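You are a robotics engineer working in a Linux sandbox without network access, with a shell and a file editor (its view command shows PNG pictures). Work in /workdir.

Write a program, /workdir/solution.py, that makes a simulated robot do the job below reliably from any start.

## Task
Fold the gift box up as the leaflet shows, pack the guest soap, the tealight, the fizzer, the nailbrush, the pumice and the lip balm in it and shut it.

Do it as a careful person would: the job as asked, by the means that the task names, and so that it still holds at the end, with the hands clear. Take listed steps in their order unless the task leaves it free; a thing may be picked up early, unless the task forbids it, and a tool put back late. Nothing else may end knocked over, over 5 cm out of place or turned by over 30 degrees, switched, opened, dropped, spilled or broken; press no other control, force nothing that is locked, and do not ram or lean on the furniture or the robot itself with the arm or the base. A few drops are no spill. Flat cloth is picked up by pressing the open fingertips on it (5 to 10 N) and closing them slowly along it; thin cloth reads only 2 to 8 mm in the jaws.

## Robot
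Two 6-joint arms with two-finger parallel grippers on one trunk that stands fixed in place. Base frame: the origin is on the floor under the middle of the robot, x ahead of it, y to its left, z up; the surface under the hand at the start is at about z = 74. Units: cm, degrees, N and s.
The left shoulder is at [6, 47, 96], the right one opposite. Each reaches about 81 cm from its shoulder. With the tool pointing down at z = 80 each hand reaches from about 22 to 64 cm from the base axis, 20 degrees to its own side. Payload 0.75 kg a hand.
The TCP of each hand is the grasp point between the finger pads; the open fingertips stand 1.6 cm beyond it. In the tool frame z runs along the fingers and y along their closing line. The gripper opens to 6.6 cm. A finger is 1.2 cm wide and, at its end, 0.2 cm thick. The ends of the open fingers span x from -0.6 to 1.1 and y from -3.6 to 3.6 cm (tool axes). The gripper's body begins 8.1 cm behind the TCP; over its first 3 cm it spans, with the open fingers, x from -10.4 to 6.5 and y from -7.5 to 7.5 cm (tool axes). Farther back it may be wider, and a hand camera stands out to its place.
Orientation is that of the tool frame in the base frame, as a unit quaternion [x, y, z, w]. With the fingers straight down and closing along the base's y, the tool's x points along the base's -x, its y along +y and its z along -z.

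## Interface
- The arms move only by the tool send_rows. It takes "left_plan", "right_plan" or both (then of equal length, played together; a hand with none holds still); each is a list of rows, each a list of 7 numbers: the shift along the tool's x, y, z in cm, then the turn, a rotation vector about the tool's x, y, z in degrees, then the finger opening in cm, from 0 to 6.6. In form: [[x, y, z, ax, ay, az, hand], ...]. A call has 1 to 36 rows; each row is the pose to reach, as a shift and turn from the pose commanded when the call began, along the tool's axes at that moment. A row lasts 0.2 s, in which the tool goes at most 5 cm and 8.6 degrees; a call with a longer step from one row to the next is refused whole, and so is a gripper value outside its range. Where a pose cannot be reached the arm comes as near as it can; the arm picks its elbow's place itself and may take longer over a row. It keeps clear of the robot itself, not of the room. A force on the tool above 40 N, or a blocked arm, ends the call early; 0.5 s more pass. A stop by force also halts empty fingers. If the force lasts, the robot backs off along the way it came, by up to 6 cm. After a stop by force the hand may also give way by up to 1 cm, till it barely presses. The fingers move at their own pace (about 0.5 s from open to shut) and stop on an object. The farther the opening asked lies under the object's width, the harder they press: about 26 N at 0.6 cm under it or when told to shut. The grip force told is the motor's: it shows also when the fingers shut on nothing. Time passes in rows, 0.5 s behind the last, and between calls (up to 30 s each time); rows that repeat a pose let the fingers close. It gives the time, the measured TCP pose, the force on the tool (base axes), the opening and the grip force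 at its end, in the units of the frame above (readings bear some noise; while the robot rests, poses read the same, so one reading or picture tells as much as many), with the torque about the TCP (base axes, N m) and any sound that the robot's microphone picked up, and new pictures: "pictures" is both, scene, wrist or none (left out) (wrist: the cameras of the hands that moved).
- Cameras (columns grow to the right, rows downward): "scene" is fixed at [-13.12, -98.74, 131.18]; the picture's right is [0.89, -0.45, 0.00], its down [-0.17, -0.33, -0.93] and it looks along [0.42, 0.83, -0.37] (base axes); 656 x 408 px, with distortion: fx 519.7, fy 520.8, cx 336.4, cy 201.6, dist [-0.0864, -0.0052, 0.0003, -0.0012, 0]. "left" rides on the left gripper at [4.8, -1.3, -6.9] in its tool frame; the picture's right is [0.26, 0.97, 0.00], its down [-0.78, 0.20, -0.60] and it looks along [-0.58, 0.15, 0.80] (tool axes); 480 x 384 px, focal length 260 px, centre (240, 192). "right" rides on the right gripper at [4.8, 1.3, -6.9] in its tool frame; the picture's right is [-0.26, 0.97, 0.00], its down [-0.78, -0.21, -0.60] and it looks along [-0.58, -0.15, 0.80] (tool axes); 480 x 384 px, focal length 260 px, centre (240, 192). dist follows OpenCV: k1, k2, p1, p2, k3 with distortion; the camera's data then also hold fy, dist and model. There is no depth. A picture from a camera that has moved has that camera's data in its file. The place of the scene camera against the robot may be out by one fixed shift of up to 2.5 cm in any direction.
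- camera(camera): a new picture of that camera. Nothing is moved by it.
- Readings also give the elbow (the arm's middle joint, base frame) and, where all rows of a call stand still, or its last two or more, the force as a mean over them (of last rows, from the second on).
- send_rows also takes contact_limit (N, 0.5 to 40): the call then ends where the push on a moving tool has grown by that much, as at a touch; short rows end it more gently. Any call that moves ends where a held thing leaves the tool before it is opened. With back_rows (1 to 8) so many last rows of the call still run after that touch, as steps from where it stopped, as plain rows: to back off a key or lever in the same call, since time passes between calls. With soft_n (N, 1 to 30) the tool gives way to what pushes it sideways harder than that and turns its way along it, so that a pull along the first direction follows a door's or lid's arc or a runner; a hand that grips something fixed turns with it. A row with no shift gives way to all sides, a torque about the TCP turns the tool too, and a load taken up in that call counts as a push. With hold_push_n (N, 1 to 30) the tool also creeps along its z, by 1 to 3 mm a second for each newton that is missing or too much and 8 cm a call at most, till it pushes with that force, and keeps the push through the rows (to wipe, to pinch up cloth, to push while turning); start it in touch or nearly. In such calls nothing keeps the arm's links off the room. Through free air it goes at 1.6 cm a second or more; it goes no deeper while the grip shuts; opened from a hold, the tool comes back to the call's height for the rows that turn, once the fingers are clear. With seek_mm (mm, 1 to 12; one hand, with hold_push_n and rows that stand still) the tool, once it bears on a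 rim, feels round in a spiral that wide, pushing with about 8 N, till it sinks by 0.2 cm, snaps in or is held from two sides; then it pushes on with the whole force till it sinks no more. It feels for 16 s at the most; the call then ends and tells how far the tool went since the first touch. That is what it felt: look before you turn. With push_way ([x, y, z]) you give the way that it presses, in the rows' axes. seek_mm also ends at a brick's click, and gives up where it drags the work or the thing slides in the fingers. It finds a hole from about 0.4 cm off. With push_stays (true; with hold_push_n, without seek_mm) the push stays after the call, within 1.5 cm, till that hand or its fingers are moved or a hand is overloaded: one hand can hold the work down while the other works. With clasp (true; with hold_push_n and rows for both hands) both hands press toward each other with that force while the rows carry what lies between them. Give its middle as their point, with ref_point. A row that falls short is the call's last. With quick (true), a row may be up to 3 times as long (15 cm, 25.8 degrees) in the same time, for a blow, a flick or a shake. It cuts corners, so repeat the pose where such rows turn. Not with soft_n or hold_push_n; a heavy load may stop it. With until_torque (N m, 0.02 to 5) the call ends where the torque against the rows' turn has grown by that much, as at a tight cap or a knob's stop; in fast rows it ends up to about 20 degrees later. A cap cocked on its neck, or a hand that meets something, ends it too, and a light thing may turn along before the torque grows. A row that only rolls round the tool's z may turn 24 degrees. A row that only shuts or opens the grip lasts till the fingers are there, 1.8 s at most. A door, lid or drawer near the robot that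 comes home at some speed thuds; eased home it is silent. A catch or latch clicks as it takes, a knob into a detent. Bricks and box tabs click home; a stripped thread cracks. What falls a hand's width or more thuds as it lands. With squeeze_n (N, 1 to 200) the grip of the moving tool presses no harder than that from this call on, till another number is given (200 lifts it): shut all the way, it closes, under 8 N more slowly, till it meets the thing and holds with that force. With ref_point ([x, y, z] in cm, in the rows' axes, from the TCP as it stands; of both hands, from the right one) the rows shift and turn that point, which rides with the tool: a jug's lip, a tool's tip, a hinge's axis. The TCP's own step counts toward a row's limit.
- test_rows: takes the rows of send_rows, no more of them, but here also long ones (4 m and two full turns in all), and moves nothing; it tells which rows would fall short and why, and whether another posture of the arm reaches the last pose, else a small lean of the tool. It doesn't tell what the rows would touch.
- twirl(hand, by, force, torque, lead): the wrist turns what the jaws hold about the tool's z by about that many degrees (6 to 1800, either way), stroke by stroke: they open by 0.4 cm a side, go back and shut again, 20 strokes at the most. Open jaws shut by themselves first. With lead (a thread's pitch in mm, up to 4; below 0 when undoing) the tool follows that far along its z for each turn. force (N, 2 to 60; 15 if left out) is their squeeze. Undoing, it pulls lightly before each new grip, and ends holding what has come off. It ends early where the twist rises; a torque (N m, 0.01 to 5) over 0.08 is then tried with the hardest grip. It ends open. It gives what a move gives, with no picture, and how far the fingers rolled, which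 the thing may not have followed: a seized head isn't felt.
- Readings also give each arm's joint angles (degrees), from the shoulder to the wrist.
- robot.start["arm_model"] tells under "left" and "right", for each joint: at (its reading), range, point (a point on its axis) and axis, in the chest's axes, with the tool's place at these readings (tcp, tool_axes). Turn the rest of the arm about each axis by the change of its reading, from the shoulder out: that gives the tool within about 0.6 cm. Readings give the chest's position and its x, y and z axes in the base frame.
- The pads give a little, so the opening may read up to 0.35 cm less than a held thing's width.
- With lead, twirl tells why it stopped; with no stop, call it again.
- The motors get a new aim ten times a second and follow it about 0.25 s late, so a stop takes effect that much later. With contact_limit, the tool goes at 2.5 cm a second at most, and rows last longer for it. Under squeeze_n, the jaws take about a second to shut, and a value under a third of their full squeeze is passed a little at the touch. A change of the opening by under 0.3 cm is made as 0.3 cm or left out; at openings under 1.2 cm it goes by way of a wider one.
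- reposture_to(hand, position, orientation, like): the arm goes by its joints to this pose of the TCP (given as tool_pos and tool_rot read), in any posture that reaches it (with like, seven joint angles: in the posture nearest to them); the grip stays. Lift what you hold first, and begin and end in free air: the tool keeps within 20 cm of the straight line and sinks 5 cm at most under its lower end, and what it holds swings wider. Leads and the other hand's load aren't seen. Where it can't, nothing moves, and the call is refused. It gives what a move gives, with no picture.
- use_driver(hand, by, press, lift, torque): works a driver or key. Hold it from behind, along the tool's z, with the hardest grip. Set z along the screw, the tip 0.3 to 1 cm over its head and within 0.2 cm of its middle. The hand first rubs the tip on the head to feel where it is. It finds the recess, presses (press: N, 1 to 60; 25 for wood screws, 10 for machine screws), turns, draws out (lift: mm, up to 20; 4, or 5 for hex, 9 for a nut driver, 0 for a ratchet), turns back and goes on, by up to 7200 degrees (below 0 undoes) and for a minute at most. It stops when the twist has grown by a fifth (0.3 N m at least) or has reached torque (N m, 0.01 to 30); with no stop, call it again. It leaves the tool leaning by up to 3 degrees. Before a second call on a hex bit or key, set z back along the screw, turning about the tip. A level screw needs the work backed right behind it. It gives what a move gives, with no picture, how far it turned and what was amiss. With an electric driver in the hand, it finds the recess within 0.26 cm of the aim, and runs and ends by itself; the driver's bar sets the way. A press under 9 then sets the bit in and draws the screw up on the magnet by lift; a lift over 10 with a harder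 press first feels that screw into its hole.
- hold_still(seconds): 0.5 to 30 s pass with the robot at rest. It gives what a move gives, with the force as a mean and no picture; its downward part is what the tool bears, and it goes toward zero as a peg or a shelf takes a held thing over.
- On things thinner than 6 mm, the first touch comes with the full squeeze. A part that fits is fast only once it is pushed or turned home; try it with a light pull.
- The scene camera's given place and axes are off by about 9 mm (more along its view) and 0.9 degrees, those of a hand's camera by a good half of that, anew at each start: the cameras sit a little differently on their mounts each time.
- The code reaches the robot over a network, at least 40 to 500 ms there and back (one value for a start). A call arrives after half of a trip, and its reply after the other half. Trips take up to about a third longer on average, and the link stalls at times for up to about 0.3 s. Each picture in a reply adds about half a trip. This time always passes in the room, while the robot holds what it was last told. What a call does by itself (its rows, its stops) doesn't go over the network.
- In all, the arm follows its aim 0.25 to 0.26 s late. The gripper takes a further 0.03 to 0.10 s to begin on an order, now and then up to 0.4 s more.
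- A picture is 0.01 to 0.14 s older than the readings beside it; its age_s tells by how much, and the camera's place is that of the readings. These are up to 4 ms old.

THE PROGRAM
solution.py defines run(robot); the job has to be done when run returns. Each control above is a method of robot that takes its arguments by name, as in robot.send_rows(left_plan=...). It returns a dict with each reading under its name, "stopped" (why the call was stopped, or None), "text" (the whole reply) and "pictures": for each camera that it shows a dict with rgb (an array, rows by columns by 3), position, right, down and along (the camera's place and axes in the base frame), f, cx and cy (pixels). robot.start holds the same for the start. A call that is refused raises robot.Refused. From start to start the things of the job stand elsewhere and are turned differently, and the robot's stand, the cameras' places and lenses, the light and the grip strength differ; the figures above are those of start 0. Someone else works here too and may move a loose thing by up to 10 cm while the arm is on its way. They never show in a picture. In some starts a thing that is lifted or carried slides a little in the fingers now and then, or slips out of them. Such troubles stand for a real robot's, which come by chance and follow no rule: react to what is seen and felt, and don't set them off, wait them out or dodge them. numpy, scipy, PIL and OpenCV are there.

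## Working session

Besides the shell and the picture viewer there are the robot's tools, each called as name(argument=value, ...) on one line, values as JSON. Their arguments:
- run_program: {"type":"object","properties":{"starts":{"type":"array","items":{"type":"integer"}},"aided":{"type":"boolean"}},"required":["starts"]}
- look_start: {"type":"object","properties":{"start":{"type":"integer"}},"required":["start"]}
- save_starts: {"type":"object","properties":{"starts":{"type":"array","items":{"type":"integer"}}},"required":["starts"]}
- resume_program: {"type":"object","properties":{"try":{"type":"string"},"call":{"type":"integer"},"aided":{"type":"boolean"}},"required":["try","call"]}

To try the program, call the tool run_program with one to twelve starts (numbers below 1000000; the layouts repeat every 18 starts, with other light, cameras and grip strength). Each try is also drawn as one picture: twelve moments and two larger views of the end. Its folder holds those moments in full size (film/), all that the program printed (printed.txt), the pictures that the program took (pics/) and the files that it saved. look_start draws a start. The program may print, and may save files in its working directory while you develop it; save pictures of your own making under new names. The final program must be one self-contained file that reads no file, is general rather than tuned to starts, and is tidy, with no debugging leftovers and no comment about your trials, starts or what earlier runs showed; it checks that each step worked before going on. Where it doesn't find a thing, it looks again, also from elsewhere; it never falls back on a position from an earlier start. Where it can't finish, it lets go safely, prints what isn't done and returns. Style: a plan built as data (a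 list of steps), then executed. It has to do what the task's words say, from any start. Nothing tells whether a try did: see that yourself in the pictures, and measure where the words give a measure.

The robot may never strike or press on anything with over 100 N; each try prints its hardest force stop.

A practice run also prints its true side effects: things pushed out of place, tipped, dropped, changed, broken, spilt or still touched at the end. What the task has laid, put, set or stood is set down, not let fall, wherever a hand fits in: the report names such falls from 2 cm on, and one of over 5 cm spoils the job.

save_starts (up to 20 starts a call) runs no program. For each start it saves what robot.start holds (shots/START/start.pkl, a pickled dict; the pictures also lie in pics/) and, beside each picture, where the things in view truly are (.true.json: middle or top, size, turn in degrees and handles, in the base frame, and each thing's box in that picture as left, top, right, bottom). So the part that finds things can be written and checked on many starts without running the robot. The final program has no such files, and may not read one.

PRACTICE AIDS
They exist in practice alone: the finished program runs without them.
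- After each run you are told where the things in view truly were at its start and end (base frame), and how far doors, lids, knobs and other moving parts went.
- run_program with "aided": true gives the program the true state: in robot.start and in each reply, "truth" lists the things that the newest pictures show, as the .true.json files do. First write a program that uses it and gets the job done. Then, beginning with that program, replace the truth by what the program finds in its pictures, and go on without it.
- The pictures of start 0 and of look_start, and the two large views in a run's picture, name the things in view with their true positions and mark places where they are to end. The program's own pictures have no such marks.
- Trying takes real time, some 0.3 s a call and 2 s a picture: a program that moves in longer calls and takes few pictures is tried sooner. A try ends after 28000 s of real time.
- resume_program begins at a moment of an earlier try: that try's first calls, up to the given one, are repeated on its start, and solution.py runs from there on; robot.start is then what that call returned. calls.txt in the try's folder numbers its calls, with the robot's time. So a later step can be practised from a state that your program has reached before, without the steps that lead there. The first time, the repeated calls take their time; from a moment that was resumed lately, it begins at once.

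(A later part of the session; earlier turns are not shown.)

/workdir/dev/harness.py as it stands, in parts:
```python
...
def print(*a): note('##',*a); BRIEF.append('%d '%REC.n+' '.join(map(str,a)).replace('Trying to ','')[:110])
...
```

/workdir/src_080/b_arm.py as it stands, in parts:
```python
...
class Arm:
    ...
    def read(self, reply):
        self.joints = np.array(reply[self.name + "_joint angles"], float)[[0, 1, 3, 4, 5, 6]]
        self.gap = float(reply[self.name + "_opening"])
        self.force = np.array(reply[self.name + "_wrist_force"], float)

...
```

```bash
cd /workdir; sed -n '/^def press_front/,/^def raise_back/p' src/k_steps.py; mkdir -p src_095 && cp src/*.py src_095/ && cat src/*.py > final_095.py && python -m py_compile final_095.py && echo compiled; grep -n -i -E "truth|debug|pickle|open\(|imwrite|np\.save|TODO|start [0-9]|trial|print\(" final_095.py; python - <<'E'
import ast,re
src=open('/workdir/final_095.py').read()
t=ast.parse(src)
names=[n.name for n in ast.walk(t) if isinstance(n,(ast.FunctionDef,ast.ClassDef))]
for n in set(names):
    if len(re.findall(r'\b'+n+r'\b',src))<2 and not n.startswith('__'): print('unused',n)
print(max(len(l) for l in src.splitlines()))
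E
python -m pyflakes final_095.py 2>&1 | head
```

```text
def press_front(bench, worker, x=0.0):
    """Take the doubled wall ever more firmly and press it down, till both tabs click."""
    arm, at = worker[0], partial(astride, bench.box, x=x)
    for squeeze in (12, 20, 200):
        if bench.hands.clicks < 2:
            work_wall(bench, worker, [at(max(arm.pose()[0][2] - TABLE, 0.8), 1.6), at(2.2, 1.6)], 5, 2)
            work_wall(bench, worker, [at(2.2, 0.01)], rest=5, squeeze_n=squeeze)
            for down in (8, 14, 20):
                if bench.hands.clicks < 2:
                    work_wall(bench, worker, [at(2, 0.01, down)], rest=2)
            work_wall(bench, worker, [at(1.6, 0.01)], 5, 0)


def relieve(bench, worker, pinch, squeeze, away):
    """The fingers pinch the doubled wall and keep the box, while the holding hand comes off the card to a place."""
    (arm, stroke, turn_of_hand), (other, hold, held) = worker, bench.holder
    work_wall(bench, worker, [pinch], rest=5, squeeze_n=squeeze)
    other.steady, bench.holder = False, (arm, stroke._replace(touches=[pinch]), turn_of_hand)
    bench.run(other, hold, held, [hold.touches[-2], hold.touches[-3], Touch(away, bench.box)], 5, 2)


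def clinch_front(bench, worker):
    """Pinch the doubled wall a little aside, bring the hold from the base to the wall's top, and press with both hands.
    Gives the pinch's place along the wall."""
    arm, other = worker[0], bench.holder[0]
    box, near_end = bench.box.bent(rolled(90, 180)), -np.sign(bench.box.way(1, 0)[0])
    x, press = -2.5 * near_end, clinching(box, near_end)
    work_wall(bench, worker, [astride(box, 1.6, 1.6), astride(box, 2, 1.6, x=x)], 5, 2)
    turns, worth = rank(other, press, bench.things())
    for touch in press.touches if len(turns) else ():
        worth = np.minimum(worth, (apart(*press.pose(touch, turns), touch.opening, arm) - 2) / 4)
    if worth.max(initial=0) > 0:
        bench.box = box
        relieve(bench, worker, astride(box, 2, 0.01, x=x), 12, box.point(0, 8, 9))
        bench.enter(other, press, turns[worth.argmax()], picture=True)
        bench.glance(other)
        press = clinching(bench.box, near_end)
        bench.put_hold(other, press, turns[worth.argmax()])
        press_front(bench, worker, x)
        relieve(bench, worker, astride(bench.box, 1.6, 0.01, x=x), 200, press.touches[1].point)
        bench.run(other, press, turns[worth.argmax()], press.touches[:1], 6)
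        bench.park(other)
        bench.holder = None
    return x


def click_front(bench, worker):
    """Press the doubled wall down till both tabs click: held in the fingers, with both hands, or from above."""
    press_front(bench, worker)
    x = 0 if bench.hands.clicks else clinch_front(bench, worker)
    box = bench.box
    work_wall(bench, worker, [astride(box, 1.6, 2.4, x=x)], 5, 2, squeeze_n=200)
    work_wall(bench, worker, [astride(box, 4, 4, x=x), astride(box, 8, WIDE_OPEN, x=x)], 5)
    if bench.hands.clicks == 1 and bench.holder:
        work_wall(bench, worker, [on_front(box, 3), on_front(box, 2)], 5, 3)
        work_wall(bench, worker, [on_front(box, 0, 8), on_front(box, 0, 16)], rest=2)
        work_wall(bench, worker, [on_front(box, 5)], 6)
    if not bench.hands.clicks:
        raise Failed("the tabs do not click in")


def lock_front(bench, station):
    """Raise the front wall, roll its inner half over the ears and click its tabs into the base."""
    if not front_shut(bench.box):
        bench.hands.clicks = 0
    if bench.hands.clicks:
        return
    if bench.box.angles["front wall"] < 30 and not lifted(bench.box, "inner wall"):
        arm, turn_of_hand = bench.prepare(lambda box: (prying(box, "inner wall", 0, "front wall", 8, False),
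                                                       [holding(box, 0, y, 20) for y in (4, 6)]), station)
        pry(bench, arm, turn_of_hand, "inner wall", 0, "front wall", 8)
    arm, turn_of_hand = bench.prepare(lambda box: (rolling(box), [holding(box, 0, y, 22) for y in (1, 3, 5)]), station)
    worker = arm, rolling(bench.box), turn_of_hand
    try:
        roll_over(bench, worker)
        bench.turned = None
        pinch_front(bench, worker)
        click_front(bench, worker)
    finally:
        bench.expect(*((rolled(89, 179), 1) if bench.hands.clicks else (rolled(50, 70), 90)))
    bench.look("front wall")
    if not front_shut(bench.box):
        raise Failed("the front wall is not locked")


def raise_back(bench, bend, least, station):
compiled
2655:            print("Trying to %s: %s." % (step.what, trouble))
2670:        print("Nothing is done: the box was not found.")
2676:    print("Not done: %s." % "; ".join(step.what for step in plan) if plan else "The box is folded, packed and shut.")
126
python3.13: No module named pyflakes
```

```bash
cd /workdir; sed -n '/^def work_wall/,/^def press_front/p' src/k_steps.py; sed -n '/^def lock_front/,/^def raise_back/p' src_080/k_steps.py; sed -n '/    def expect/,/    def /p;/    def run(/,/    def /p;/    def recover/,/    def /p;/    def let_go/,/    def /p;/    def glance/,/    def /p' src/j_work.py
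```

```text
def work_wall(bench, worker, touches, speed=3, rest=1, **options):
    """Play touches at the front wall. It comes and goes between the fingers, which the robot takes for a lost thing."""
    for _ in range(3):
        try:
            return bench.run(*worker, touches, speed, rest, **options)
        except Failed as trouble:
            if "left the tool" not in str(trouble):
                raise
            touches = touches[-1:]


def roll_over(bench, worker):
    """Raise the front wall and turn its inner half down; where that catches on the ears, ease off and come again."""
    arm, stroke, _ = worker
    work_wall(bench, worker, stroke.touches[1:7])
    for touch in stroke.touches[7:-9]:
        work_wall(bench, worker, [touch])
    for ease in (0, 7, 14, 3):
        for touch in rolling(stroke.touches[0].box, ease).touches[-9:-5]:
            for part in bench.steps_to(*worker, touch):
                work_wall(bench, worker, [part])
        if bench.miss(arm, stroke, touch)[2] < 1:
            for touch in stroke.touches[-5:]:
                work_wall(bench, worker, [touch])
            return
    raise Failed("the inner wall catches on the ears")


def pinch_front(bench, worker):
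    """Pinch the doubled wall shut. Where its tabs jam on the base, a rock of the hand lifts them over it."""
    arm, box = worker[0], bench.box
    work_wall(bench, worker, [astride(box, 0.4, 0.01)], rest=3)
    for push in (4, 4, 8, 8, 12, 12, 14):
        if arm.gap > 1.3:
            work_wall(bench, worker, [astride(box, 0.8, 0.01, -4, push, tilt) for tilt in (-7, 0, 7, 14, 7)]
                      + [astride(box, 0.8, 0.01, 0, 2)], rest=2)
    if arm.gap > 1.3:
        raise Failed("the tabs jam on the base")


def press_front(bench, worker, x=0.0):
def lock_front(bench, station):
    """Raise the front wall, roll its inner half over the ears and click its tabs into the base."""
    if not front_shut(bench.box):
        bench.hands.clicks = 0
    if bench.hands.clicks:
        return
    if bench.box.angles["front wall"] < 30 and not lifted(bench.box, "inner wall"):
        arm, turn_of_hand = bench.prepare(lambda box: (prying(box, "inner wall", 0, "front wall", 8, False),
                                                       [holding(box, 0, y, 20) for y in (4, 6)]), station)
        pry(bench, arm, turn_of_hand, "inner wall", 0, "front wall", 8)
    arm, turn_of_hand = bench.prepare(lambda box: (rolling(box), [holding(box, 0, y, 22) for y in (1, 3, 5)]), station)
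    worker = arm, rolling(bench.box), turn_of_hand
    bench.expect(rolled(50, 70), 90)
    try:
        roll_over(bench, worker)
        bench.turned = None
        pinch_front(bench, worker)
        click_front(bench, worker)
    finally:
        if bench.hands.clicks:
            bench.expect(rolled(89, 179), 1)
    bench.look("front wall")
    if not front_shut(bench.box):
        raise Failed("the front wall is not locked")


def raise_back(bench, bend, least, station):
    def recover(self):
        """Bring both hands into free air, the holding one last."""
        arms = sorted(self.hands.arms, key=lambda arm: arm.steady)
        self.holder, self.depth = None, dict.fromkeys(arms, 0.0)
        for move, arm in product((self.withdraw, self.park), arms):
            with suppress(Failed, self.hands.robot.Refused):
                move(arm)

    # ------------------------------------------------------------ keeping the box in sight

    def expect(self, angles, doubt):
    def expect(self, angles, doubt):
        self.box = self.box.bent(angles)
        self.doubts |= dict.fromkeys(angles, doubt)

    def glance(self, arm, search=False):
    def glance(self, arm, search=False):
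        """Follow the box in the picture that an arm's camera has now. Says whether it fits."""
        view = self.hands.view(arm)
        box, doubts, share = track(view, self.box, self.doubts, 0.7)
        for tip in (self.box.tip, 1 - self.box.tip) if 15 < self.box.slope < 60 else (self.box.tip,):
            if share < 0.5 and search:
                lying = self.box.tipped(tip)
                place = match_box(view.card_map(), lying, view.camera[0], 13, 45)
                box, doubts, share = track(view, lying.at(place), self.doubts, 1.2)
        if share >= 0.5:
            self.box, self.doubts = box, {name: doubt and max(doubt, 2.0) for name, doubt in doubts.items()}
        return share >= 0.5

    def look(self, *panels, busy=None):
    def run(self, arm, stroke, turn_of_hand, touches, speed=5.0, rest=1, **options):
        """Play touches of a stroke, while the holding hand leans against their level push."""
        plans = {arm: []}
        for touch in touches:
            rows = self.hands.line(arm, [self.aim(arm, stroke, turn_of_hand, touch)], speed, (plans[arm] or [None])[-1])
            plans[arm] += rows
            if self.holder and self.holder[0] is not arm:
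                other, hold, held = self.holder
                press = hold.touches[-1]
                press = press._replace(force=press.force - touch.force * (0.6, 0.6, 0))
                begin = plans[other][-1][0] if plans.setdefault(other, []) else other.aim
                end = other.reach(*self.aim(other, hold, held, press)[:2])[0]
                plans[other] += [(begin + (end - begin) * (k + 1) / len(rows), other.opening) for k in range(len(rows))]
        self.play({mover: rows for mover, rows in plans.items()
                   if mover is arm or max(np.abs(q - mover.aim).max() for q, _ in rows) > 0.15}, rest, **options)

    def miss(self, arm, stroke, touch):
    def let_go(self):
        """The holding hand leaves the box, which may rock forward then if it was tipped."""
        if self.holder:
            arm, hold, turn_of_hand = self.holder
            self.park(self.hands.other(arm))
            arm.steady, self.holder = False, None
            self.run(arm, hold, turn_of_hand, [hold.touches[-2], hold.touches[-3], hold.touches[1]], 8, 0)
            if self.box.tip:
                self.run(arm, hold, turn_of_hand, hold.touches[:1], rest=5, pictures="wrist")
                if not self.glance(arm):
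                    self.look()
        self.depth = dict.fromkeys(self.hands.arms, 0.0)

    # ------------------------------------------------------------ bringing the box to where the hands can work

    def can_go(self, place):
```

```bash
cd /workdir; sed -n '/    def aim/,/    def run/p' src/j_work.py; sed -n '/    def play/,/    def /p;/    def steps_to/,/    def /p;/    def miss/,/    def /p' src/j_work.py; ls runs | tail -3
```

```text
    def aim(self, arm, stroke, turn_of_hand, touch):
        tip, rot = stroke.pose(touch, turn_of_hand)
        return *arm.pressing(tip + self.depth[arm] * UP, rot, touch.force), touch.opening

    def run(self, arm, stroke, turn_of_hand, touches, speed=5.0, rest=1, **options):
    def play(self, plans, rest=0, **options):
        if not self.hands.play(plans, rest, **options):
            raise Failed(self.hands.reply["stopped"] or "a hand fell short of its path")

    def travel(self, arm, q, opening, spare=0.0, picture=False):
    def miss(self, arm, stroke, touch):
        """How far the fingertip is from where a touch wants it."""
        tip, rot = arm.pose()
        return tip - self.depth[arm] * UP - stroke.pose(touch, touch.pitch.T @ rot)[0]

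    def steps_to(self, arm, stroke, turn_of_hand, touch):
    def steps_to(self, arm, stroke, turn_of_hand, touch):
        """Touches that lead to one in steps so short that the robot is not stopped if the fingertip cannot follow."""
        shares = np.linspace(0, 1, 11)
        for _ in range(4):
            step = self.aim(arm, stroke, turn_of_hand, touch)[0] - arm.goal[0]
            forces = np.outer(shares, np.linalg.solve(arm.softness(), step)) - arm.force
            share = shares[np.linalg.norm(forces, axis=1) < MOST_FORCE].max(initial=0)
            if share:
                yield touch._replace(point=touch.point - (1 - share) * step)
            if share in (0, 1):
                return

    def drive(self, arm, stroke, turn_of_hand, touches):
092_start157
093_start157
094_start157
```

```bash
cd /workdir; cp final_095.py solution.py; python -m py_compile solution.py
```

```text
(no output)
```

run_program(starts=[157,175,176,177,178,179,180,181,182,183,184,185])

```text
start 157: the program ran to its end; ended at 1083 s after 455 calls; force stops 0; side effects: none; picture: runs/095_start157/film.png
truly, at the start (base frame, cm): gift box middle [47.9, 3.4, 74.1], turned 160.0 degrees; guest soap middle [40.4, 25.6, 74.9], turned -45.0 degrees; gift box inside top [47.8, 3.2, 74.3], turned 160.0 degrees; tealight middle [42.7, 32.4, 74.8], turned 81.0 degrees; fizzer middle [59.2, 23.1, 74.9], turned 1.0 degrees; nailbrush middle [66.3, -44.6, 74.9], turned 17.0 degrees; pumice middle [68.4, -20.2, 74.9], turned 47.0 degrees; lip balm middle [66.2, -36.1, 74.9], turned 142.0 degrees; gift box right lid wing middle [31.4, -11.2, 74.1], turned to 0.0 degrees (shut 90.0, open 0.0); gift box lid middle [41.3, -14.5, 74.1], turned to -0.0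 degrees (shut 90.0, open 0.0); gift box right back ear middle [33.7, -1.8, 74.1], turned to 0.0 degrees (shut 90.0, open 0.0); gift box lid flap middle [38.3, -22.8, 74.1], turned to 0.0 degrees (shut 90.0, open 0.0); gift box back wall middle [44.5, -5.8, 74.1], turned to -0.0 degrees (shut 90.0, open 0.0); gift box right side middle [37.1, 7.3, 74.1], turned to 0.0 degrees (shut 90.0, open 0.0); gift box left lid wing middle [51.1, -18.4, 74.1], turned to 0.0 degrees (shut 90.0, open 0.0); gift box right front ear middle [40.5, 16.7, 74.1], turned to -0.0 degrees (shut 90.0, open 0.0)
truly, at the end (base frame, cm): gift box middle [38.8, -4.4, 74.1], turned -175.0 degrees; guest soap middle [43.5, -7.1, 75.2], turned -87.0 degrees; gift box inside top [38.8, -4.6, 74.3], turned -175.0 degrees; tealight middle [37.3, -1.6, 75.1], turned -36.0 degrees; fizzer middle [32.7, -2.0, 75.2], turned -116.0 degrees; nailbrush middle [38.4, -7.1, 75.2], turned 94.0 degrees; pumice middle [34.1, -8.0, 75.2], turned 95.0 degrees; lip balm middle [42.7, -0.6, 75.2], turned -170.0 degrees; gift box back wall middle [39.4, -11.9, 76.5], turned to 87.5 degrees (shut 90.0, open 0.0); gift box right back ear middle [32.9, -12.0, 76.5], turned to 89.6 degrees (shut 90.0, open 0.0); gift box left back ear middle [45.8, -11.0, 76.4], turned to 89.5 degrees (shut 90.0, open 0.0); gift box lid middle [38.9, -5.1, 78.5], turned to 95.2 degrees (shut 90.0, open 0.0); gift box wall top middle [38.3, 2.7, 78.9], turned to 83.7 degrees (shut 90.0, open 0.0); gift box left lid wing middle [47.5, -4.2, 76.7], turned to 91.8 degrees (shut 90.0, open 0.0); gift box right lid wing middle [30.2, -5.6, 76.7], turned to 90.0 degrees (shut 90.0, open 0.0); gift box left side middle [47.9, -3.7, 76.5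], turned to 91.6 degrees (shut 90.0, open 0.0)
truly, parts that move: gift box right lid wing turns from 90 (shut) to 0 (open) degrees: 0 at the start, 0 to 172 on the way, 90 at the end; gift box lid turns from 90 (shut) to 0 (open) degrees: -0 at the start, -0.5 to 95.2 on the way, 95.2 at the end; gift box right back ear turns from 90 (shut) to 0 (open) degrees: 0 at the start, -78.9 to 167.8 on the way, 89.6 at the end; gift box lid flap turns from 90 (shut) to 0 (open) degrees: 0 at the start, 0 to 122.7 on the way, 84.4 at the end; gift box back wall turns from 90 (shut) to 0 (open) degrees: -0 at the start, -0 to 90.5 on the way, 87.5 at the end; gift box right side turns from 90 (shut) to 0 (open) degrees: 0 at the start, 0 to 161.4 on the way, 89.7 at the end; gift box left lid wing turns from 90 (shut) to 0 (open) degrees: 0 at the start, 0 to 172 on the way, 91.8 at the end; gift box right front ear turns from 90 (shut) to 0 (open) degrees: -0 at the start, -78.9 to 172 on the way, 89.6 at the end
The box is folded, packed and shut.

start 175: the program ran to its end; ended at 1218 s after 481 calls; force stops 0; side effects: none; picture: runs/095_start175/film.png
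truly, at the start (base frame, cm): gift box middle [47.9, 3.4, 74.1], turned 160.0 degrees; guest soap middle [40.4, 25.6, 74.9], turned -45.0 degrees; gift box inside top [47.8, 3.2, 74.3], turned 160.0 degrees; tealight middle [42.7, 32.4, 74.8], turned 81.0 degrees; fizzer middle [59.2, 23.1, 74.9], turned 1.0 degrees; nailbrush middle [66.3, -44.6, 74.9], turned 17.0 degrees; pumice middle [68.4, -20.2, 74.9], turned 47.0 degrees; lip balm middle [66.2, -36.1, 74.9], turned 142.0 degrees; gift box right front ear middle [40.5, 16.7, 74.1], turned to -0.0 degrees (shut 90.0, open 0.0); gift box right side middle [37.1, 7.3, 74.1], turned to 0.0 degrees (shut 90.0, open 0.0); gift box right back ear middle [33.7, -1.8, 74.1], turned to 0.0 degrees (shut 90.0, open 0.0); gift box front wall middle [51.2, 12.6, 74.1], turned to -0.0 degrees (shut 90.0, open 0.0); gift box wall top middle [52.1, 15.1, 74.1], turned to -0.0 degrees (shut 90.0, open 0.0); gift box inner wall middle [53.1, 17.6, 74.1], turned to 0.0 degrees (shut 90.0, open 0.0); gift box back wall middle [44.5, -5.8, 74.1], turned to -0.0 degrees (shut 90.0, open 0.0); gift box right lid wing middle [31.4, -11.2, 74.1], turned to 0.0 degrees (shut 90.0, open 0.0)
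truly, at the end (base frame, cm): gift box middle [38.8, -4.6, 74.1], turned -178.0 degrees; guest soap middle [43.5, -7.6, 75.2], turned -89.0 degrees; gift box inside top [38.8, -4.8, 74.3], turned -178.0 degrees; tealight middle [37.7, -1.9, 75.1], turned -39.0 degrees; fizzer middle [33.3, -2.0, 75.2], turned -148.0 degrees; nailbrush middle [38.7, -8.0, 75.2], turned 92.0 degrees; pumice middle [33.9, -8.1, 75.2], turned 92.0 degrees; lip balm middle [42.5, -1.3, 75.2], turned -171.0 degrees; gift box back wall middle [39.1, -12.1, 76.5], turned to 87.5 degrees (shut 90.0, open 0.0); gift box left back ear middle [45.5, -11.5, 76.4], turned to 89.5 degrees (shut 90.0, open 0.0); gift box right back ear middle [32.6, -12.0, 76.5], turned to 89.4 degrees (shut 90.0, open 0.0); gift box lid middle [38.8, -5.3, 78.5], turned to 95.2 degrees (shut 90.0, open 0.0); gift box wall top middle [38.5, 2.5, 78.9], turned to 81.4 degrees (shut 90.0, open 0.0); gift box left lid wing middle [47.5, -4.8, 76.7], turned to 90.4 degrees (shut 90.0, open 0.0); gift box right lid wing middle [30.2, -5.5, 76.7], turned to 91.0 degrees (shut 90.0, open 0.0); gift box left side middle [47.9, -4.3, 76.5], turned to 91.5 degrees (shut 90.0, open 0.0)
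truly, parts that move: gift box right front ear turns from 90 (shut) to 0 (open) degrees: -0 at the start, -78.9 to 171.9 on the way, 89.6 at the end; gift box right side turns from 90 (shut) to 0 (open) degrees: 0 at the start, 0 to 161.3 on the way, 90.5 at the end; gift box right back ear turns from 90 (shut) to 0 (open) degrees: 0 at the start, -78.9 to 167.7 on the way, 89.4 at the end; gift box front wall turns from 90 (shut) to 0 (open) degrees: -0 at the start, -0 to 90.7 on the way, 89.5 at the end; gift box wall top turns from 90 (shut) to 0 (open) degrees: -0 at the start, -0.1 to 98.4 on the way, 81.4 at the end; gift box inner wall turns from 90 (shut) to 0 (open) degrees: 0 at the start, 0 to 109.8 on the way, 97.6 at the end; gift box back wall turns from 90 (shut) to 0 (open) degrees: -0 at the start, -0 to 90.5 on the way, 87.5 at the end; gift box right lid wing turns from 90 (shut) to 0 (open) degrees: 0 at the start, 0 to 172 on the way, 91 at the end
Trying to pack the fizzer: stopped in row 5 (left hand): the held thing left the tool; the commanded pose is now the measured one.
The box is folded, packed and shut.

start 176: the program ran to its end; ended at 1306 s after 494 calls; force stops 1, the hardest at 40 N; side effects: none; picture: runs/095_start176/film.png
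truly, at the start (base frame, cm): gift box middle [45.6, 9.4, 74.1], turned 164.0 degrees; gift box inside top [45.5, 9.2, 74.3], turned 164.0 degrees; tealight middle [59.1, 28.1, 74.8], turned 160.0 degrees; fizzer middle [45.0, 35.1, 74.9], turned -40.0 degrees; nailbrush middle [53.5, -43.7, 74.9], turned 31.0 degrees; pumice middle [74.4, -30.0, 74.9], turned -125.0 degrees; lip balm middle [37.3, -35.9, 74.9], turned 52.0 degrees; gift box right side middle [34.5, 12.6, 74.1], turned to 0.0 degrees (shut 90.0, open 0.0); gift box right lid wing middle [30.1, -6.3, 74.1], turned to 0.0 degrees (shut 90.0, open 0.0); gift box lid middle [40.3, -8.9, 74.1], turned to 0.0 degrees (shut 90.0, open 0.0); gift box lid flap middle [37.8, -17.4, 74.1], turned to 0.0 degrees (shut 90.0, open 0.0); gift box right front ear middle [37.3, 22.1, 74.1], turned to -0.0 degrees (shut 90.0, open 0.0); gift box right back ear middle [31.8, 3.2, 74.1], turned to 0.0 degrees (shut 90.0, open 0.0); gift box back wall middle [42.9, 0.0, 74.1], turned to -0.0 degrees (shut 90.0, open 0.0); gift box front wall middle [48.3, 18.7, 74.1], turned to -0.0 degrees (shut 90.0, open 0.0); gift box left lid wing middle [50.3, -12.1, 74.1], turned to 0.0 degrees (shut 90.0, open 0.0)
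truly, at the end (base frame, cm): gift box middle [37.5, -7.0, 74.1], turned -176.0 degrees; guest soap middle [42.3, -9.3, 75.2], turned -85.0 degrees; gift box inside top [37.6, -7.1, 74.3], turned -176.0 degrees; tealight middle [35.7, -4.0, 75.1], turned -75.0 degrees; fizzer middle [31.9, -4.6, 75.2], turned -67.0 degrees; nailbrush middle [37.8, -10.2, 75.2], turned -86.0 degrees; pumice middle [32.7, -10.0, 75.2], turned 95.0 degrees; lip balm middle [41.2, -3.5, 75.2], turned -3.0 degrees; gift box back wall middle [38.1, -14.5, 76.5], turned to 87.4 degrees (shut 90.0, open 0.0); gift box left back ear middle [44.6, -13.6, 76.5], turned to 89.4 degrees (shut 90.0, open 0.0); gift box right back ear middle [31.6, -14.5, 76.5], turned to 89.4 degrees (shut 90.0, open 0.0); gift box lid middle [37.6, -7.7, 78.6], turned to 94.5 degrees (shut 90.0, open 0.0); gift box left lid wing middle [46.2, -6.8, 76.8], turned to 90.9 degrees (shut 90.0, open 0.0); gift box right lid wing middle [29.0, -8.1, 76.8], turned to 93.3 degrees (shut 90.0, open 0.0); gift box left side middle [46.7, -6.3, 76.5], turned to 89.7 degrees (shut 90.0, open 0.0); gift box right side middle [28.4, -7.6, 76.5], turned to 89.7 degrees (shut 90.0, open 0.0)
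truly, parts that move: gift box right side turns from 90 (shut) to 0 (open) degrees: 0 at the start, 0 to 161.7 on the way, 89.7 at the end; gift box right lid wing turns from 90 (shut) to 0 (open) degrees: 0 at the start, 0 to 172 on the way, 93.3 at the end; gift box lid turns from 90 (shut) to 0 (open) degrees: 0 at the start, -0.4 to 94.5 on the way, 94.5 at the end; gift box lid flap turns from 90 (shut) to 0 (open) degrees: 0 at the start, 0 to 121.6 on the way, 85.2 at the end; gift box right front ear turns from 90 (shut) to 0 (open) degrees: -0 at the start, -78.9 to 169.7 on the way, 89.6 at the end; gift box right back ear turns from 90 (shut) to 0 (open) degrees: 0 at the start, -78.9 to 164.9 on the way, 89.4 at the end; gift box back wall turns from 90 (shut) to 0 (open) degrees: -0 at the start, -0.4 to 90.5 on the way, 87.4 at the end; gift box front wall turns from 90 (shut) to 0 (open) degrees: -0 at the start, -0 to 90.6 on the way, 89.4 at the end
Trying to fold up the near side: stopped in row 1 (left hand): the force on the tool passed its limit at 40 N (the readings are from after the stop); the commanded pose is now the measured one.
Trying to set the box on its base: the box has moved.
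The box is folded, packed and shut.

start 177: the program ran to its end; ended at 1106 s after 434 calls; force stops 0; side effects: none; picture: runs/095_start177/film.png
truly, at the start (base frame, cm): gift box middle [39.7, 0.5, 74.1], turned 155.0 degrees; guest soap middle [37.5, 29.7, 74.9], turned 149.0 degrees; gift box inside top [39.6, 0.3, 74.3], turned 155.0 degrees; tealight middle [34.0, 36.6, 74.8], turned 114.0 degrees; fizzer middle [48.4, 35.9, 74.9], turned 45.0 degrees; nailbrush middle [35.1, -38.5, 74.9], turned 71.0 degrees; pumice middle [47.9, -30.3, 74.9], turned -123.0 degrees; lip balm middle [60.8, -39.3, 74.9], turned -165.0 degrees; gift box right front ear middle [33.5, 14.4, 74.1], turned to -0.0 degrees (shut 90.0, open 0.0); gift box inner wall middle [46.1, 14.2, 74.1], turned to 0.0 degrees (shut 90.0, open 0.0); gift box wall top middle [45.0, 11.8, 74.1], turned to -0.0 degrees (shut 90.0, open 0.0); gift box front wall middle [43.8, 9.4, 74.1], turned to -0.0 degrees (shut 90.0, open 0.0); gift box back wall middle [35.6, -8.4, 74.1], turned to -0.0 degrees (shut 90.0, open 0.0); gift box lid middle [31.7, -16.8, 74.1], turned to 0.0 degrees (shut 90.0, open 0.0); gift box right side middle [29.3, 5.3, 74.1], turned to 0.0 degrees (shut 90.0, open 0.0); gift box right lid wing middle [22.1, -12.7, 74.1], turned to 0.0 degrees (shut 90.0, open 0.0)
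truly, at the end (base frame, cm): gift box middle [37.6, -3.6, 74.1], turned 175.0 degrees; guest soap middle [42.3, -7.1, 75.2], turned 84.0 degrees; gift box inside top [37.6, -3.8, 74.3], turned 175.0 degrees; tealight middle [37.0, -1.0, 75.1], turned -13.0 degrees; fizzer middle [32.2, -0.2, 75.2], turned -8.0 degrees; nailbrush middle [37.0, -6.7, 75.2], turned 85.0 degrees; pumice middle [32.7, -5.7, 75.2], turned 85.0 degrees; lip balm middle [42.4, -0.5, 75.2], turned -51.0 degrees; gift box left back ear middle [43.4, -11.3, 76.5], turned to 89.6 degrees (shut 90.0, open 0.0); gift box back wall middle [36.9, -11.1, 76.5], turned to 87.5 degrees (shut 90.0, open 0.0); gift box right back ear middle [30.4, -10.0, 76.5], turned to 89.4 degrees (shut 90.0, open 0.0); gift box lid middle [37.5, -4.3, 78.5], turned to 95.2 degrees (shut 90.0, open 0.0); gift box wall top middle [38.2, 3.5, 78.9], turned to 85.6 degrees (shut 90.0, open 0.0); gift box left lid wing middle [46.2, -4.9, 76.7], turned to 91.1 degrees (shut 90.0, open 0.0); gift box left side middle [46.7, -4.4, 76.5], turned to 89.7 degrees (shut 90.0, open 0.0); gift box front wall middle [38.3, 3.8, 76.5], turned to 89.4 degrees (shut 90.0, open 0.0)
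truly, parts that move: gift box right front ear turns from 90 (shut) to 0 (open) degrees: -0 at the start, -78.9 to 167 on the way, 89.6 at the end; gift box inner wall turns from 90 (shut) to 0 (open) degrees: 0 at the start, -1.1 to 109.5 on the way, 93.5 at the end; gift box wall top turns from 90 (shut) to 0 (open) degrees: -0 at the start, -1.5 to 98.7 on the way, 85.6 at the end; gift box front wall turns from 90 (shut) to 0 (open) degrees: -0 at the start, -0 to 90.7 on the way, 89.4 at the end; gift box back wall turns from 90 (shut) to 0 (open) degrees: -0 at the start, -0 to 90.5 on the way, 87.5 at the end; gift box lid turns from 90 (shut) to 0 (open) degrees: 0 at the start, -0.5 to 95.2 on the way, 95.2 at the end; gift box right side turns from 90 (shut) to 0 (open) degrees: 0 at the start, 0 to 161.6 on the way, 89.7 at the end; gift box right lid wing turns from 90 (shut) to 0 (open) degrees: 0 at the start, 0 to 172 on the way, 93.5 at the end
The box is folded, packed and shut.

start 178: the program ran to its end; ended at 1168 s after 450 calls; force stops 0; side effects: none; picture: runs/095_start178/film.png
truly, at the start (base frame, cm): gift box middle [42.5, -7.0, 74.1], turned -145.0 degrees; guest soap middle [44.1, 22.3, 74.9], turned -138.0 degrees; gift box inside top [42.6, -7.2, 74.3], turned -145.0 degrees; tealight middle [34.6, 26.3, 74.8], turned -81.0 degrees; fizzer middle [51.4, 32.5, 74.9], turned -140.0 degrees; nailbrush middle [47.4, -39.9, 74.9], turned 39.0 degrees; pumice middle [62.2, -36.7, 74.9], turned -79.0 degrees; lip balm middle [41.1, -49.8, 74.9], turned -123.0 degrees; gift box inner wall middle [33.9, 5.4, 74.1], turned to 0.0 degrees (shut 90.0, open 0.0); gift box wall top middle [35.4, 3.2, 74.1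], turned to -0.0 degrees (shut 90.0, open 0.0); gift box front wall middle [36.9, 1.0, 74.1], turned to -0.0 degrees (shut 90.0, open 0.0); gift box left front ear middle [46.3, 7.7, 74.1], turned to -0.0 degrees (shut 90.0, open 0.0); gift box right front ear middle [27.3, -5.3, 74.1], turned to -0.0 degrees (shut 90.0, open 0.0); gift box left side middle [51.9, -0.5, 74.1], turned to 0.0 degrees (shut 90.0, open 0.0); gift box right side middle [33.0, -13.6, 74.1], turned to 0.0 degrees (shut 90.0, open 0.0); gift box right back ear middle [38.5, -21.6, 74.1], turned to 0.0 degrees (shut 90.0, open 0.0)
truly, at the end (base frame, cm): gift box middle [37.3, -6.6, 74.1], turned -176.0 degrees; guest soap middle [42.1, -9.5, 75.2], turned 93.0 degrees; gift box inside top [37.3, -6.8, 74.3], turned -176.0 degrees; tealight middle [35.9, -4.0, 75.1], turned 162.0 degrees; fizzer middle [31.1, -4.1, 75.2], turned 160.0 degrees; nailbrush middle [37.2, -10.1, 75.2], turned -86.0 degrees; pumice middle [32.6, -9.9, 75.2], turned -85.0 degrees; gift box back wall middle [37.8, -14.1, 76.5], turned to 87.5 degrees (shut 90.0, open 0.0); gift box left back ear middle [44.3, -13.3, 76.5], turned to 89.4 degrees (shut 90.0, open 0.0); gift box right back ear middle [31.3, -14.1, 76.4], turned to 89.5 degrees (shut 90.0, open 0.0); gift box lid middle [37.4, -7.3, 78.5], turned to 95.2 degrees (shut 90.0, open 0.0); gift box left lid wing middle [46.0, -6.6, 76.7], turned to 92.2 degrees (shut 90.0, open 0.0); gift box left side middle [46.5, -6.0, 76.5], turned to 89.7 degrees (shut 90.0, open 0.0); gift box right lid wing middle [28.7, -7.7, 76.7], turned to 89.4 degrees (shut 90.0, open 0.0); gift box right side middle [28.2, -7.2, 76.5], turned to 91.0 degrees (shut 90.0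, open 0.0); gift box wall top middle [36.9, 0.5, 78.9], turned to 80.8 degrees (shut 90.0, open 0.0)
truly, parts that move: gift box inner wall turns from 90 (shut) to 0 (open) degrees: 0 at the start, 0 to 109.3 on the way, 98.2 at the end; gift box wall top turns from 90 (shut) to 0 (open) degrees: -0 at the start, -0.1 to 99.1 on the way, 80.8 at the end; gift box front wall turns from 90 (shut) to 0 (open) degrees: -0 at the start, -0 to 90.8 on the way, 89.5 at the end; gift box left front ear turns from 90 (shut) to 0 (open) degrees: -0 at the start, -77.4 to 167.5 on the way, 89.6 at the end; gift box right front ear turns from 90 (shut) to 0 (open) degrees: -0 at the start, -78.9 to 167 on the way, 89.6 at the end; gift box left side turns from 90 (shut) to 0 (open) degrees: 0 at the start, 0 to 160.6 on the way, 89.7 at the end; gift box right side turns from 90 (shut) to 0 (open) degrees: 0 at the start, 0 to 161.7 on the way, 91 at the end; gift box right back ear turns from 90 (shut) to 0 (open) degrees: 0 at the start, -78.9 to 166.8 on the way, 89.5 at the end
Trying to set the box on its base: the box has moved.
The box is folded, packed and shut.

start 179: the program ran to its end; ended at 1349 s after 542 calls; force stops 0; side effects: none; picture: runs/095_start179/film.png
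truly, at the start (base frame, cm): gift box middle [41.2, 0.0, 74.1], turned 38.0 degrees; guest soap middle [30.8, 36.6, 74.9], turned 43.0 degrees; gift box inside top [41.1, 0.1, 74.3], turned 38.0 degrees; tealight middle [45.9, 26.1, 74.8], turned 11.0 degrees; fizzer middle [51.4, 34.4, 74.9], turned -141.0 degrees; nailbrush middle [38.4, -30.1, 74.9], turned 36.0 degrees; pumice middle [49.7, -46.2, 74.9], turned -162.0 degrees; lip balm middle [48.0, -29.7, 74.9], turned -10.0 degrees; gift box lid middle [29.5, 15.0, 74.1], turned to -0.0 degrees (shut 90.0, open 0.0); gift box back wall middle [35.2, 7.7, 74.1], turned to -0.0 degrees (shut 90.0, open 0.0); gift box right lid wing middle [37.6, 21.7, 74.1], turned to 0.0 degrees (shut 90.0, open 0.0); gift box right back ear middle [44.3, 14.7, 74.1], turned to 0.0 degrees (shut 90.0, open 0.0); gift box left lid wing middle [21.1, 8.8, 74.1], turned to 0.0 degrees (shut 90.0, open 0.0); gift box lid flap middle [24.1, 21.9, 74.1], turned to 0.0 degrees (shut 90.0, open 0.0); gift box left back ear middle [26.2, 0.6, 74.1], turned to 0.0 degrees (shut 90.0, open 0.0); gift box left front ear middle [38.3, -15.0, 74.1], turned to -0.0 degrees (shut 90.0, open 0.0)
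truly, at the end (base frame, cm): gift box inner wall middle [37.6, -16.8, 78.8], turned to 62.7 degrees (shut 90.0, open 0.0); gift box wall top middle [37.5, -19.0, 77.5], turned to 53.8 degrees (shut 90.0, open 0.0); gift box right front ear middle [43.9, -15.4, 76.5], turned to 86.0 degrees (shut 90.0, open 0.0); gift box front wall middle [37.6, -17.2, 75.7], turned to 39.8 degrees (shut 90.0, open 0.0); gift box left front ear middle [31.4, -15.2, 76.5], turned to 85.9 degrees (shut 90.0, open 0.0); gift box lid middle [37.8, -7.4, 78.5], turned to 94.0 degrees (shut 90.0, open 0.0); gift box right side middle [46.9, -8.2, 76.5], turned to 89.7 degrees (shut 90.0, open 0.0); gift box left lid wing middle [29.1, -7.4, 76.7], turned to 90.3 degrees (shut 90.0, open 0.0); gift box left side middle [28.6, -7.8, 76.5], turned to 89.6 degrees (shut 90.0, open 0.0); leaflet middle [72.5, -16.8, 87.3], turned -85.0 degrees
truly, parts that move: gift box lid turns from 90 (shut) to 0 (open) degrees: -0 at the start, -1.7 to 94 on the way, 94 at the end; gift box back wall turns from 90 (shut) to 0 (open) degrees: -0 at the start, -0 to 89 on the way, 88.8 at the end; gift box right lid wing turns from 90 (shut) to 0 (open) degrees: 0 at the start, 0 to 172 on the way, 90.2 at the end; gift box right back ear turns from 90 (shut) to 0 (open) degrees: 0 at the start, -78.9 to 148.2 on the way, 91.3 at the end; gift box left lid wing turns from 90 (shut) to 0 (open) degrees: 0 at the start, 0 to 172 on the way, 90.3 at the end; gift box lid flap turns from 90 (shut) to 0 (open) degrees: 0 at the start, 0 to 125.3 on the way, 77.3 at the end; gift box left back ear turns from 90 (shut) to 0 (open) degrees: 0 at the start, -78.9 to 172 on the way, 89.5 at the end; gift box left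 front ear turns from 90 (shut) to 0 (open) degrees: -0 at the start, -78.9 to 157.7 on the way, 85.9 at the end
Trying to fold the far wing of the lid: the box has moved.
Trying to fold the flap of the lid: the finger did not get under the flap.
Trying to pack the pumice: the pumice is not in the fingers.
Trying to shut the lid: the lid does not stay shut.
The box is folded, packed and shut.

start 180: the program ran to its end; ended at 1202 s after 471 calls; force stops 1, the hardest at 40 N; side effects: none; picture: runs/095_start180/film.png
truly, at the start (base frame, cm): gift box middle [42.5, 11.0, 74.1], turned 179.0 degrees; guest soap middle [32.1, 39.8, 74.9], turned -34.0 degrees; gift box inside top [42.5, 10.8, 74.3], turned 179.0 degrees; fizzer middle [41.1, 34.4, 74.9], turned 77.0 degrees; nailbrush middle [54.8, -31.2, 74.9], turned 130.0 degrees; pumice middle [64.9, -18.9, 74.9], turned -116.0 degrees; lip balm middle [36.8, -27.8, 74.9], turned 26.0 degrees; gift box inner wall middle [42.7, 26.1, 74.1], turned to 0.0 degrees (shut 90.0, open 0.0); gift box wall top middle [42.7, 23.5, 74.1], turned to -0.0 degrees (shut 90.0, open 0.0); gift box front wall middle [42.7, 20.8, 74.1], turned to -0.0 degrees (shut 90.0, open 0.0); gift box right front ear middle [31.2, 21.2, 74.1], turned to -0.0 degrees (shut 90.0, open 0.0); gift box right lid wing middle [31.8, -8.2, 74.1], turned to 0.0 degrees (shut 90.0, open 0.0); gift box lid middle [42.3, -8.0, 74.1], turned to 0.0 degrees (shut 90.0, open 0.0); gift box right back ear middle [30.9, 1.5, 74.1], turned to 0.0 degrees (shut 90.0, open 0.0); gift box lid flap middle [42.1, -16.8, 74.1], turned to 0.0 degrees (shut 90.0, open 0.0); gift box back wall middle [42.4, 1.2, 74.1], turned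 to -0.0 degrees (shut 90.0, open 0.0)
truly, at the end (base frame, cm): gift box middle [36.9, 2.9, 74.1], turned 179.0 degrees; guest soap middle [41.7, -0.5, 75.2], turned -91.0 degrees; gift box inside top [36.8, 2.8, 74.3], turned 179.0 degrees; tealight middle [35.3, 5.7, 75.1], turned 161.0 degrees; fizzer middle [31.4, 5.8, 75.2], turned 32.0 degrees; nailbrush middle [36.3, 0.1, 75.2], turned 88.0 degrees; pumice middle [31.8, -0.1, 75.2], turned -91.0 degrees; lip balm middle [40.9, 6.2, 75.2], turned 11.0 degrees; gift box wall top middle [36.9, 10.0, 78.9], turned to 80.4 degrees (shut 90.0, open 0.0); gift box front wall middle [36.9, 10.4, 76.5], turned to 89.5 degrees (shut 90.0, open 0.0); gift box inner wall middle [36.9, 9.7, 76.7], turned to 98.6 degrees (shut 90.0, open 0.0); gift box back wall middle [36.8, -4.6, 76.5], turned to 87.5 degrees (shut 90.0, open 0.0); gift box left back ear middle [43.2, -4.2, 76.4], turned to 89.5 degrees (shut 90.0, open 0.0); gift box lid middle [36.8, 2.2, 78.5], turned to 94.9 degrees (shut 90.0, open 0.0); gift box right back ear middle [30.2, -4.1, 76.5], turned to 89.4 degrees (shut 90.0, open 0.0); gift box left side middle [45.9, 2.8, 76.5], turned to 91.3 degrees (shut 90.0, open 0.0)
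truly, parts that move: gift box inner wall turns from 90 (shut) to 0 (open) degrees: 0 at the start, -0.9 to 109.7 on the way, 98.6 at the end; gift box wall top turns from 90 (shut) to 0 (open) degrees: -0 at the start, -1.3 to 98.8 on the way, 80.4 at the end; gift box front wall turns from 90 (shut) to 0 (open) degrees: -0 at the start, -0 to 90.6 on the way, 89.5 at the end; gift box right front ear turns from 90 (shut) to 0 (open) degrees: -0 at the start, -78.9 to 165.1 on the way, 89.6 at the end; gift box right lid wing turns from 90 (shut) to 0 (open) degrees: 0 at the start, 0 to 172 on the way, 102.2 at the end; gift box lid turns from 90 (shut) to 0 (open) degrees: 0 at the start, -1.3 to 95 on the way, 94.9 at the end; gift box right back ear turns from 90 (shut) to 0 (open) degrees: 0 at the start, -78.9 to 157.6 on the way, 89.4 at the end; gift box lid flap turns from 90 (shut) to 0 (open) degrees: 0 at the start, 0 to 124.1 on the way, 84.8 at the end
Trying to fold the near wing of the lid: stopped in row 2 (right hand): the force on the tool passed its limit at 40 N (the readings are from after the stop); the commanded pose is now the measured one.
The box is folded, packed and shut.

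start 181: the program ran to its end; ended at 1106 s after 459 calls; force stops 0; side effects: none; picture: runs/095_start181/film.png
truly, at the start (base frame, cm): gift box middle [49.9, -15.3, 74.1], turned 14.0 degrees; guest soap middle [50.5, 25.0, 74.9], turned -20.0 degrees; gift box inside top [49.9, -15.2, 74.3], turned 14.0 degrees; tealight middle [46.1, 35.4, 74.8], turned 77.0 degrees; fizzer middle [36.5, 26.5, 74.9], turned -120.0 degrees; nailbrush middle [55.9, -49.7, 74.9], turned -102.0 degrees; pumice middle [34.2, -39.6, 74.9], turned -78.0 degrees; lip balm middle [56.6, -39.7, 74.9], turned 109.0 degrees; gift box left front ear middle [41.2, -27.8, 74.1], turned to -0.0 degrees (shut 90.0, open 0.0); gift box left side middle [38.8, -18.2, 74.1], turned to 0.0 degrees (shut 90.0, open 0.0); gift box front wall middle [52.3, -24.8, 74.1], turned to -0.0 degrees (shut 90.0, open 0.0); gift box wall top middle [53.0, -27.4, 74.1], turned to -0.0 degrees (shut 90.0, open 0.0); gift box inner wall middle [53.6, -30.0, 74.1], turned to 0.0 degrees (shut 90.0, open 0.0); gift box left back ear middle [36.4, -8.7, 74.1], turned to 0.0 degrees (shut 90.0, open 0.0); gift box back wall middle [47.5, -5.9, 74.1], turned to -0.0 degrees (shut 90.0, open 0.0); gift box left lid wing middle [35.0, 0.8, 74.1], turned to 0.0 degrees (shut 90.0, open 0.0)
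truly, at the end (base frame, cm): gift box wall top middle [37.0, -10.3, 78.9], turned to 83.9 degrees (shut 90.0, open 0.0); gift box front wall middle [37.0, -10.6, 76.5], turned to 89.4 degrees (shut 90.0, open 0.0); gift box inner wall middle [37.0, -9.9, 76.6], turned to 95.2 degrees (shut 90.0, open 0.0); gift box lid middle [37.5, -2.5, 78.5], turned to 95.0 degrees (shut 90.0, open 0.0); gift box back wall middle [37.9, 4.3, 76.5], turned to 87.5 degrees (shut 90.0, open 0.0); gift box right side middle [46.5, -3.7, 76.5], turned to 91.6 degrees (shut 90.0, open 0.0); gift box right lid wing middle [46.2, -3.2, 76.8], turned to 89.4 degrees (shut 90.0, open 0.0)
truly, parts that move: gift box left front ear turns from 90 (shut) to 0 (open) degrees: -0 at the start, -78.9 to 163.9 on the way, 89.6 at the end; gift box left side turns from 90 (shut) to 0 (open) degrees: 0 at the start, 0 to 161.1 on the way, 89.7 at the end; gift box front wall turns from 90 (shut) to 0 (open) degrees: -0 at the start, -0 to 90.6 on the way, 89.4 at the end; gift box wall top turns from 90 (shut) to 0 (open) degrees: -0 at the start, -1.3 to 98.4 on the way, 83.9 at the end; gift box inner wall turns from 90 (shut) to 0 (open) degrees: 0 at the start, -1 to 107.9 on the way, 95.2 at the end; gift box left back ear turns from 90 (shut) to 0 (open) degrees: 0 at the start, -78.9 to 166.7 on the way, 89.4 at the end; gift box back wall turns from 90 (shut) to 0 (open) degrees: -0 at the start, -0.4 to 90.5 on the way, 87.5 at the end; gift box left lid wing turns from 90 (shut) to 0 (open) degrees: 0 at the start, 0 to 172 on the way, 89.4 at the end
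Trying to pack the guest soap: the guest soap is not in the fingers.
The box is folded, packed and shut.

start 182: the program ran to its end; ended at 1111 s after 428 calls; force stops 0; side effects: none; picture: runs/095_start182/film.png
truly, at the start (base frame, cm): gift box middle [44.0, -4.9, 74.1], turned 172.0 degrees; guest soap middle [44.0, 30.3, 74.9], turned -146.0 degrees; gift box inside top [44.0, -5.1, 74.3], turned 172.0 degrees; tealight middle [43.7, 20.1, 74.8], turned 145.0 degrees; fizzer middle [55.6, 30.8, 74.9], turned -121.0 degrees; nailbrush middle [61.4, -27.0, 74.9], turned 167.0 degrees; pumice middle [54.0, -47.4, 74.9], turned -47.0 degrees; lip balm middle [44.0, -40.2, 74.9], turned 29.0 degrees; gift box right front ear middle [34.0, 6.6, 74.1], turned to -0.0 degrees (shut 90.0, open 0.0); gift box inner wall middle [46.1, 10.0, 74.1], turned to 0.0 degrees (shut 90.0, open 0.0); gift box wall top middle [45.8, 7.4, 74.1], turned to -0.0 degrees (shut 90.0, open 0.0); gift box front wall middle [45.4, 4.8, 74.1], turned to -0.0 degrees (shut 90.0, open 0.0); gift box right side middle [32.6, -3.3, 74.1], turned to 0.0 degrees (shut 90.0, open 0.0); gift box right lid wing middle [30.9, -22.6, 74.1], turned to 0.0 degrees (shut 90.0, open 0.0); gift box lid middle [41.4, -23.8, 74.1], turned to 0.0 degrees (shut 90.0, open 0.0); gift box back wall middle [42.7, -14.6, 74.1], turned to -0.0 degrees (shut 90.0, open 0.0)
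truly, at the end (base frame, cm): gift box inside top [35.3, 7.7, 74.3], turned -158.0 degrees; gift box wall top middle [32.6, 14.4, 78.9], turned to 81.0 degrees (shut 90.0, open 0.0); gift box front wall middle [32.4, 14.7, 76.5], turned to 89.5 degrees (shut 90.0, open 0.0); gift box inner wall middle [32.7, 14.1, 76.6], turned to 98.0 degrees (shut 90.0, open 0.0); gift box lid flap middle [32.9, 13.7, 76.3], turned to 84.4 degrees (shut 90.0, open 0.0); gift box left side middle [43.7, 11.3, 76.5], turned to 89.9 degrees (shut 90.0, open 0.0); gift box lid middle [35.5, 7.2, 78.5], turned to 95.2 degrees (shut 90.0, open 0.0); gift box right side middle [26.8, 4.4, 76.5], turned to 89.8 degrees (shut 90.0, open 0.0); gift box back wall middle [38.1, 0.9, 76.5], turned to 87.5 degrees (shut 90.0, open 0.0)
truly, parts that move: gift box right front ear turns from 90 (shut) to 0 (open) degrees: -0 at the start, -78.9 to 165.4 on the way, 89.6 at the end; gift box inner wall turns from 90 (shut) to 0 (open) degrees: 0 at the start, -1.1 to 110.2 on the way, 98 at the end; gift box wall top turns from 90 (shut) to 0 (open) degrees: -0 at the start, -1.5 to 98.7 on the way, 81 at the end; gift box front wall turns from 90 (shut) to 0 (open) degrees: -0 at the start, -0 to 91 on the way, 89.5 at the end; gift box right side turns from 90 (shut) to 0 (open) degrees: 0 at the start, 0 to 161.4 on the way, 89.8 at the end; gift box right lid wing turns from 90 (shut) to 0 (open) degrees: 0 at the start, 0 to 172 on the way, 88.7 at the end; gift box lid turns from 90 (shut) to 0 (open) degrees: 0 at the start, -0.3 to 95.2 on the way, 95.2 at the end; gift box back wall turns from 90 (shut) to 0 (open) degrees: -0 at the start, -0.1 to 90.5 on the way, 87.5 at the end
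Trying to set the box on its base: the box has moved.
The box is folded, packed and shut.

start 183: the program ran to its end; ended at 1112 s after 453 calls; force stops 0; side effects: none; picture: runs/095_start183/film.png
truly, at the start (base frame, cm): gift box middle [42.8, 4.8, 74.1], turned 164.0 degrees; guest soap middle [36.6, 38.4, 74.9], turned -63.0 degrees; gift box inside top [42.7, 4.7, 74.3], turned 164.0 degrees; tealight middle [35.7, 29.9, 74.8], turned 30.0 degrees; fizzer middle [47.4, 38.9, 74.9], turned -8.0 degrees; nailbrush middle [60.4, -45.5, 74.9], turned 103.0 degrees; pumice middle [45.9, -40.6, 74.9], turned 53.0 degrees; lip balm middle [37.7, -33.1, 74.9], turned -5.0 degrees; gift box right side middle [31.7, 8.1, 74.1], turned to 0.0 degrees (shut 90.0, open 0.0); gift box right front ear middle [34.6, 17.7, 74.1], turned to -0.0 degrees (shut 90.0, open 0.0); gift box right back ear middle [29.0, -1.3, 74.1], turned to 0.0 degrees (shut 90.0, open 0.0); gift box front wall middle [45.5, 14.2, 74.1], turned to -0.0 degrees (shut 90.0, open 0.0); gift box wall top middle [46.3, 16.8, 74.1], turned to -0.0 degrees (shut 90.0, open 0.0); gift box back wall middle [40.0, -4.6, 74.1], turned to -0.0 degrees (shut 90.0, open 0.0); gift box inner wall middle [47.1, 19.3, 74.1], turned to 0.0 degrees (shut 90.0, open 0.0); gift box lid middle [37.4, -13.4, 74.1], turned to 0.0 degrees (shut 90.0, open 0.0)
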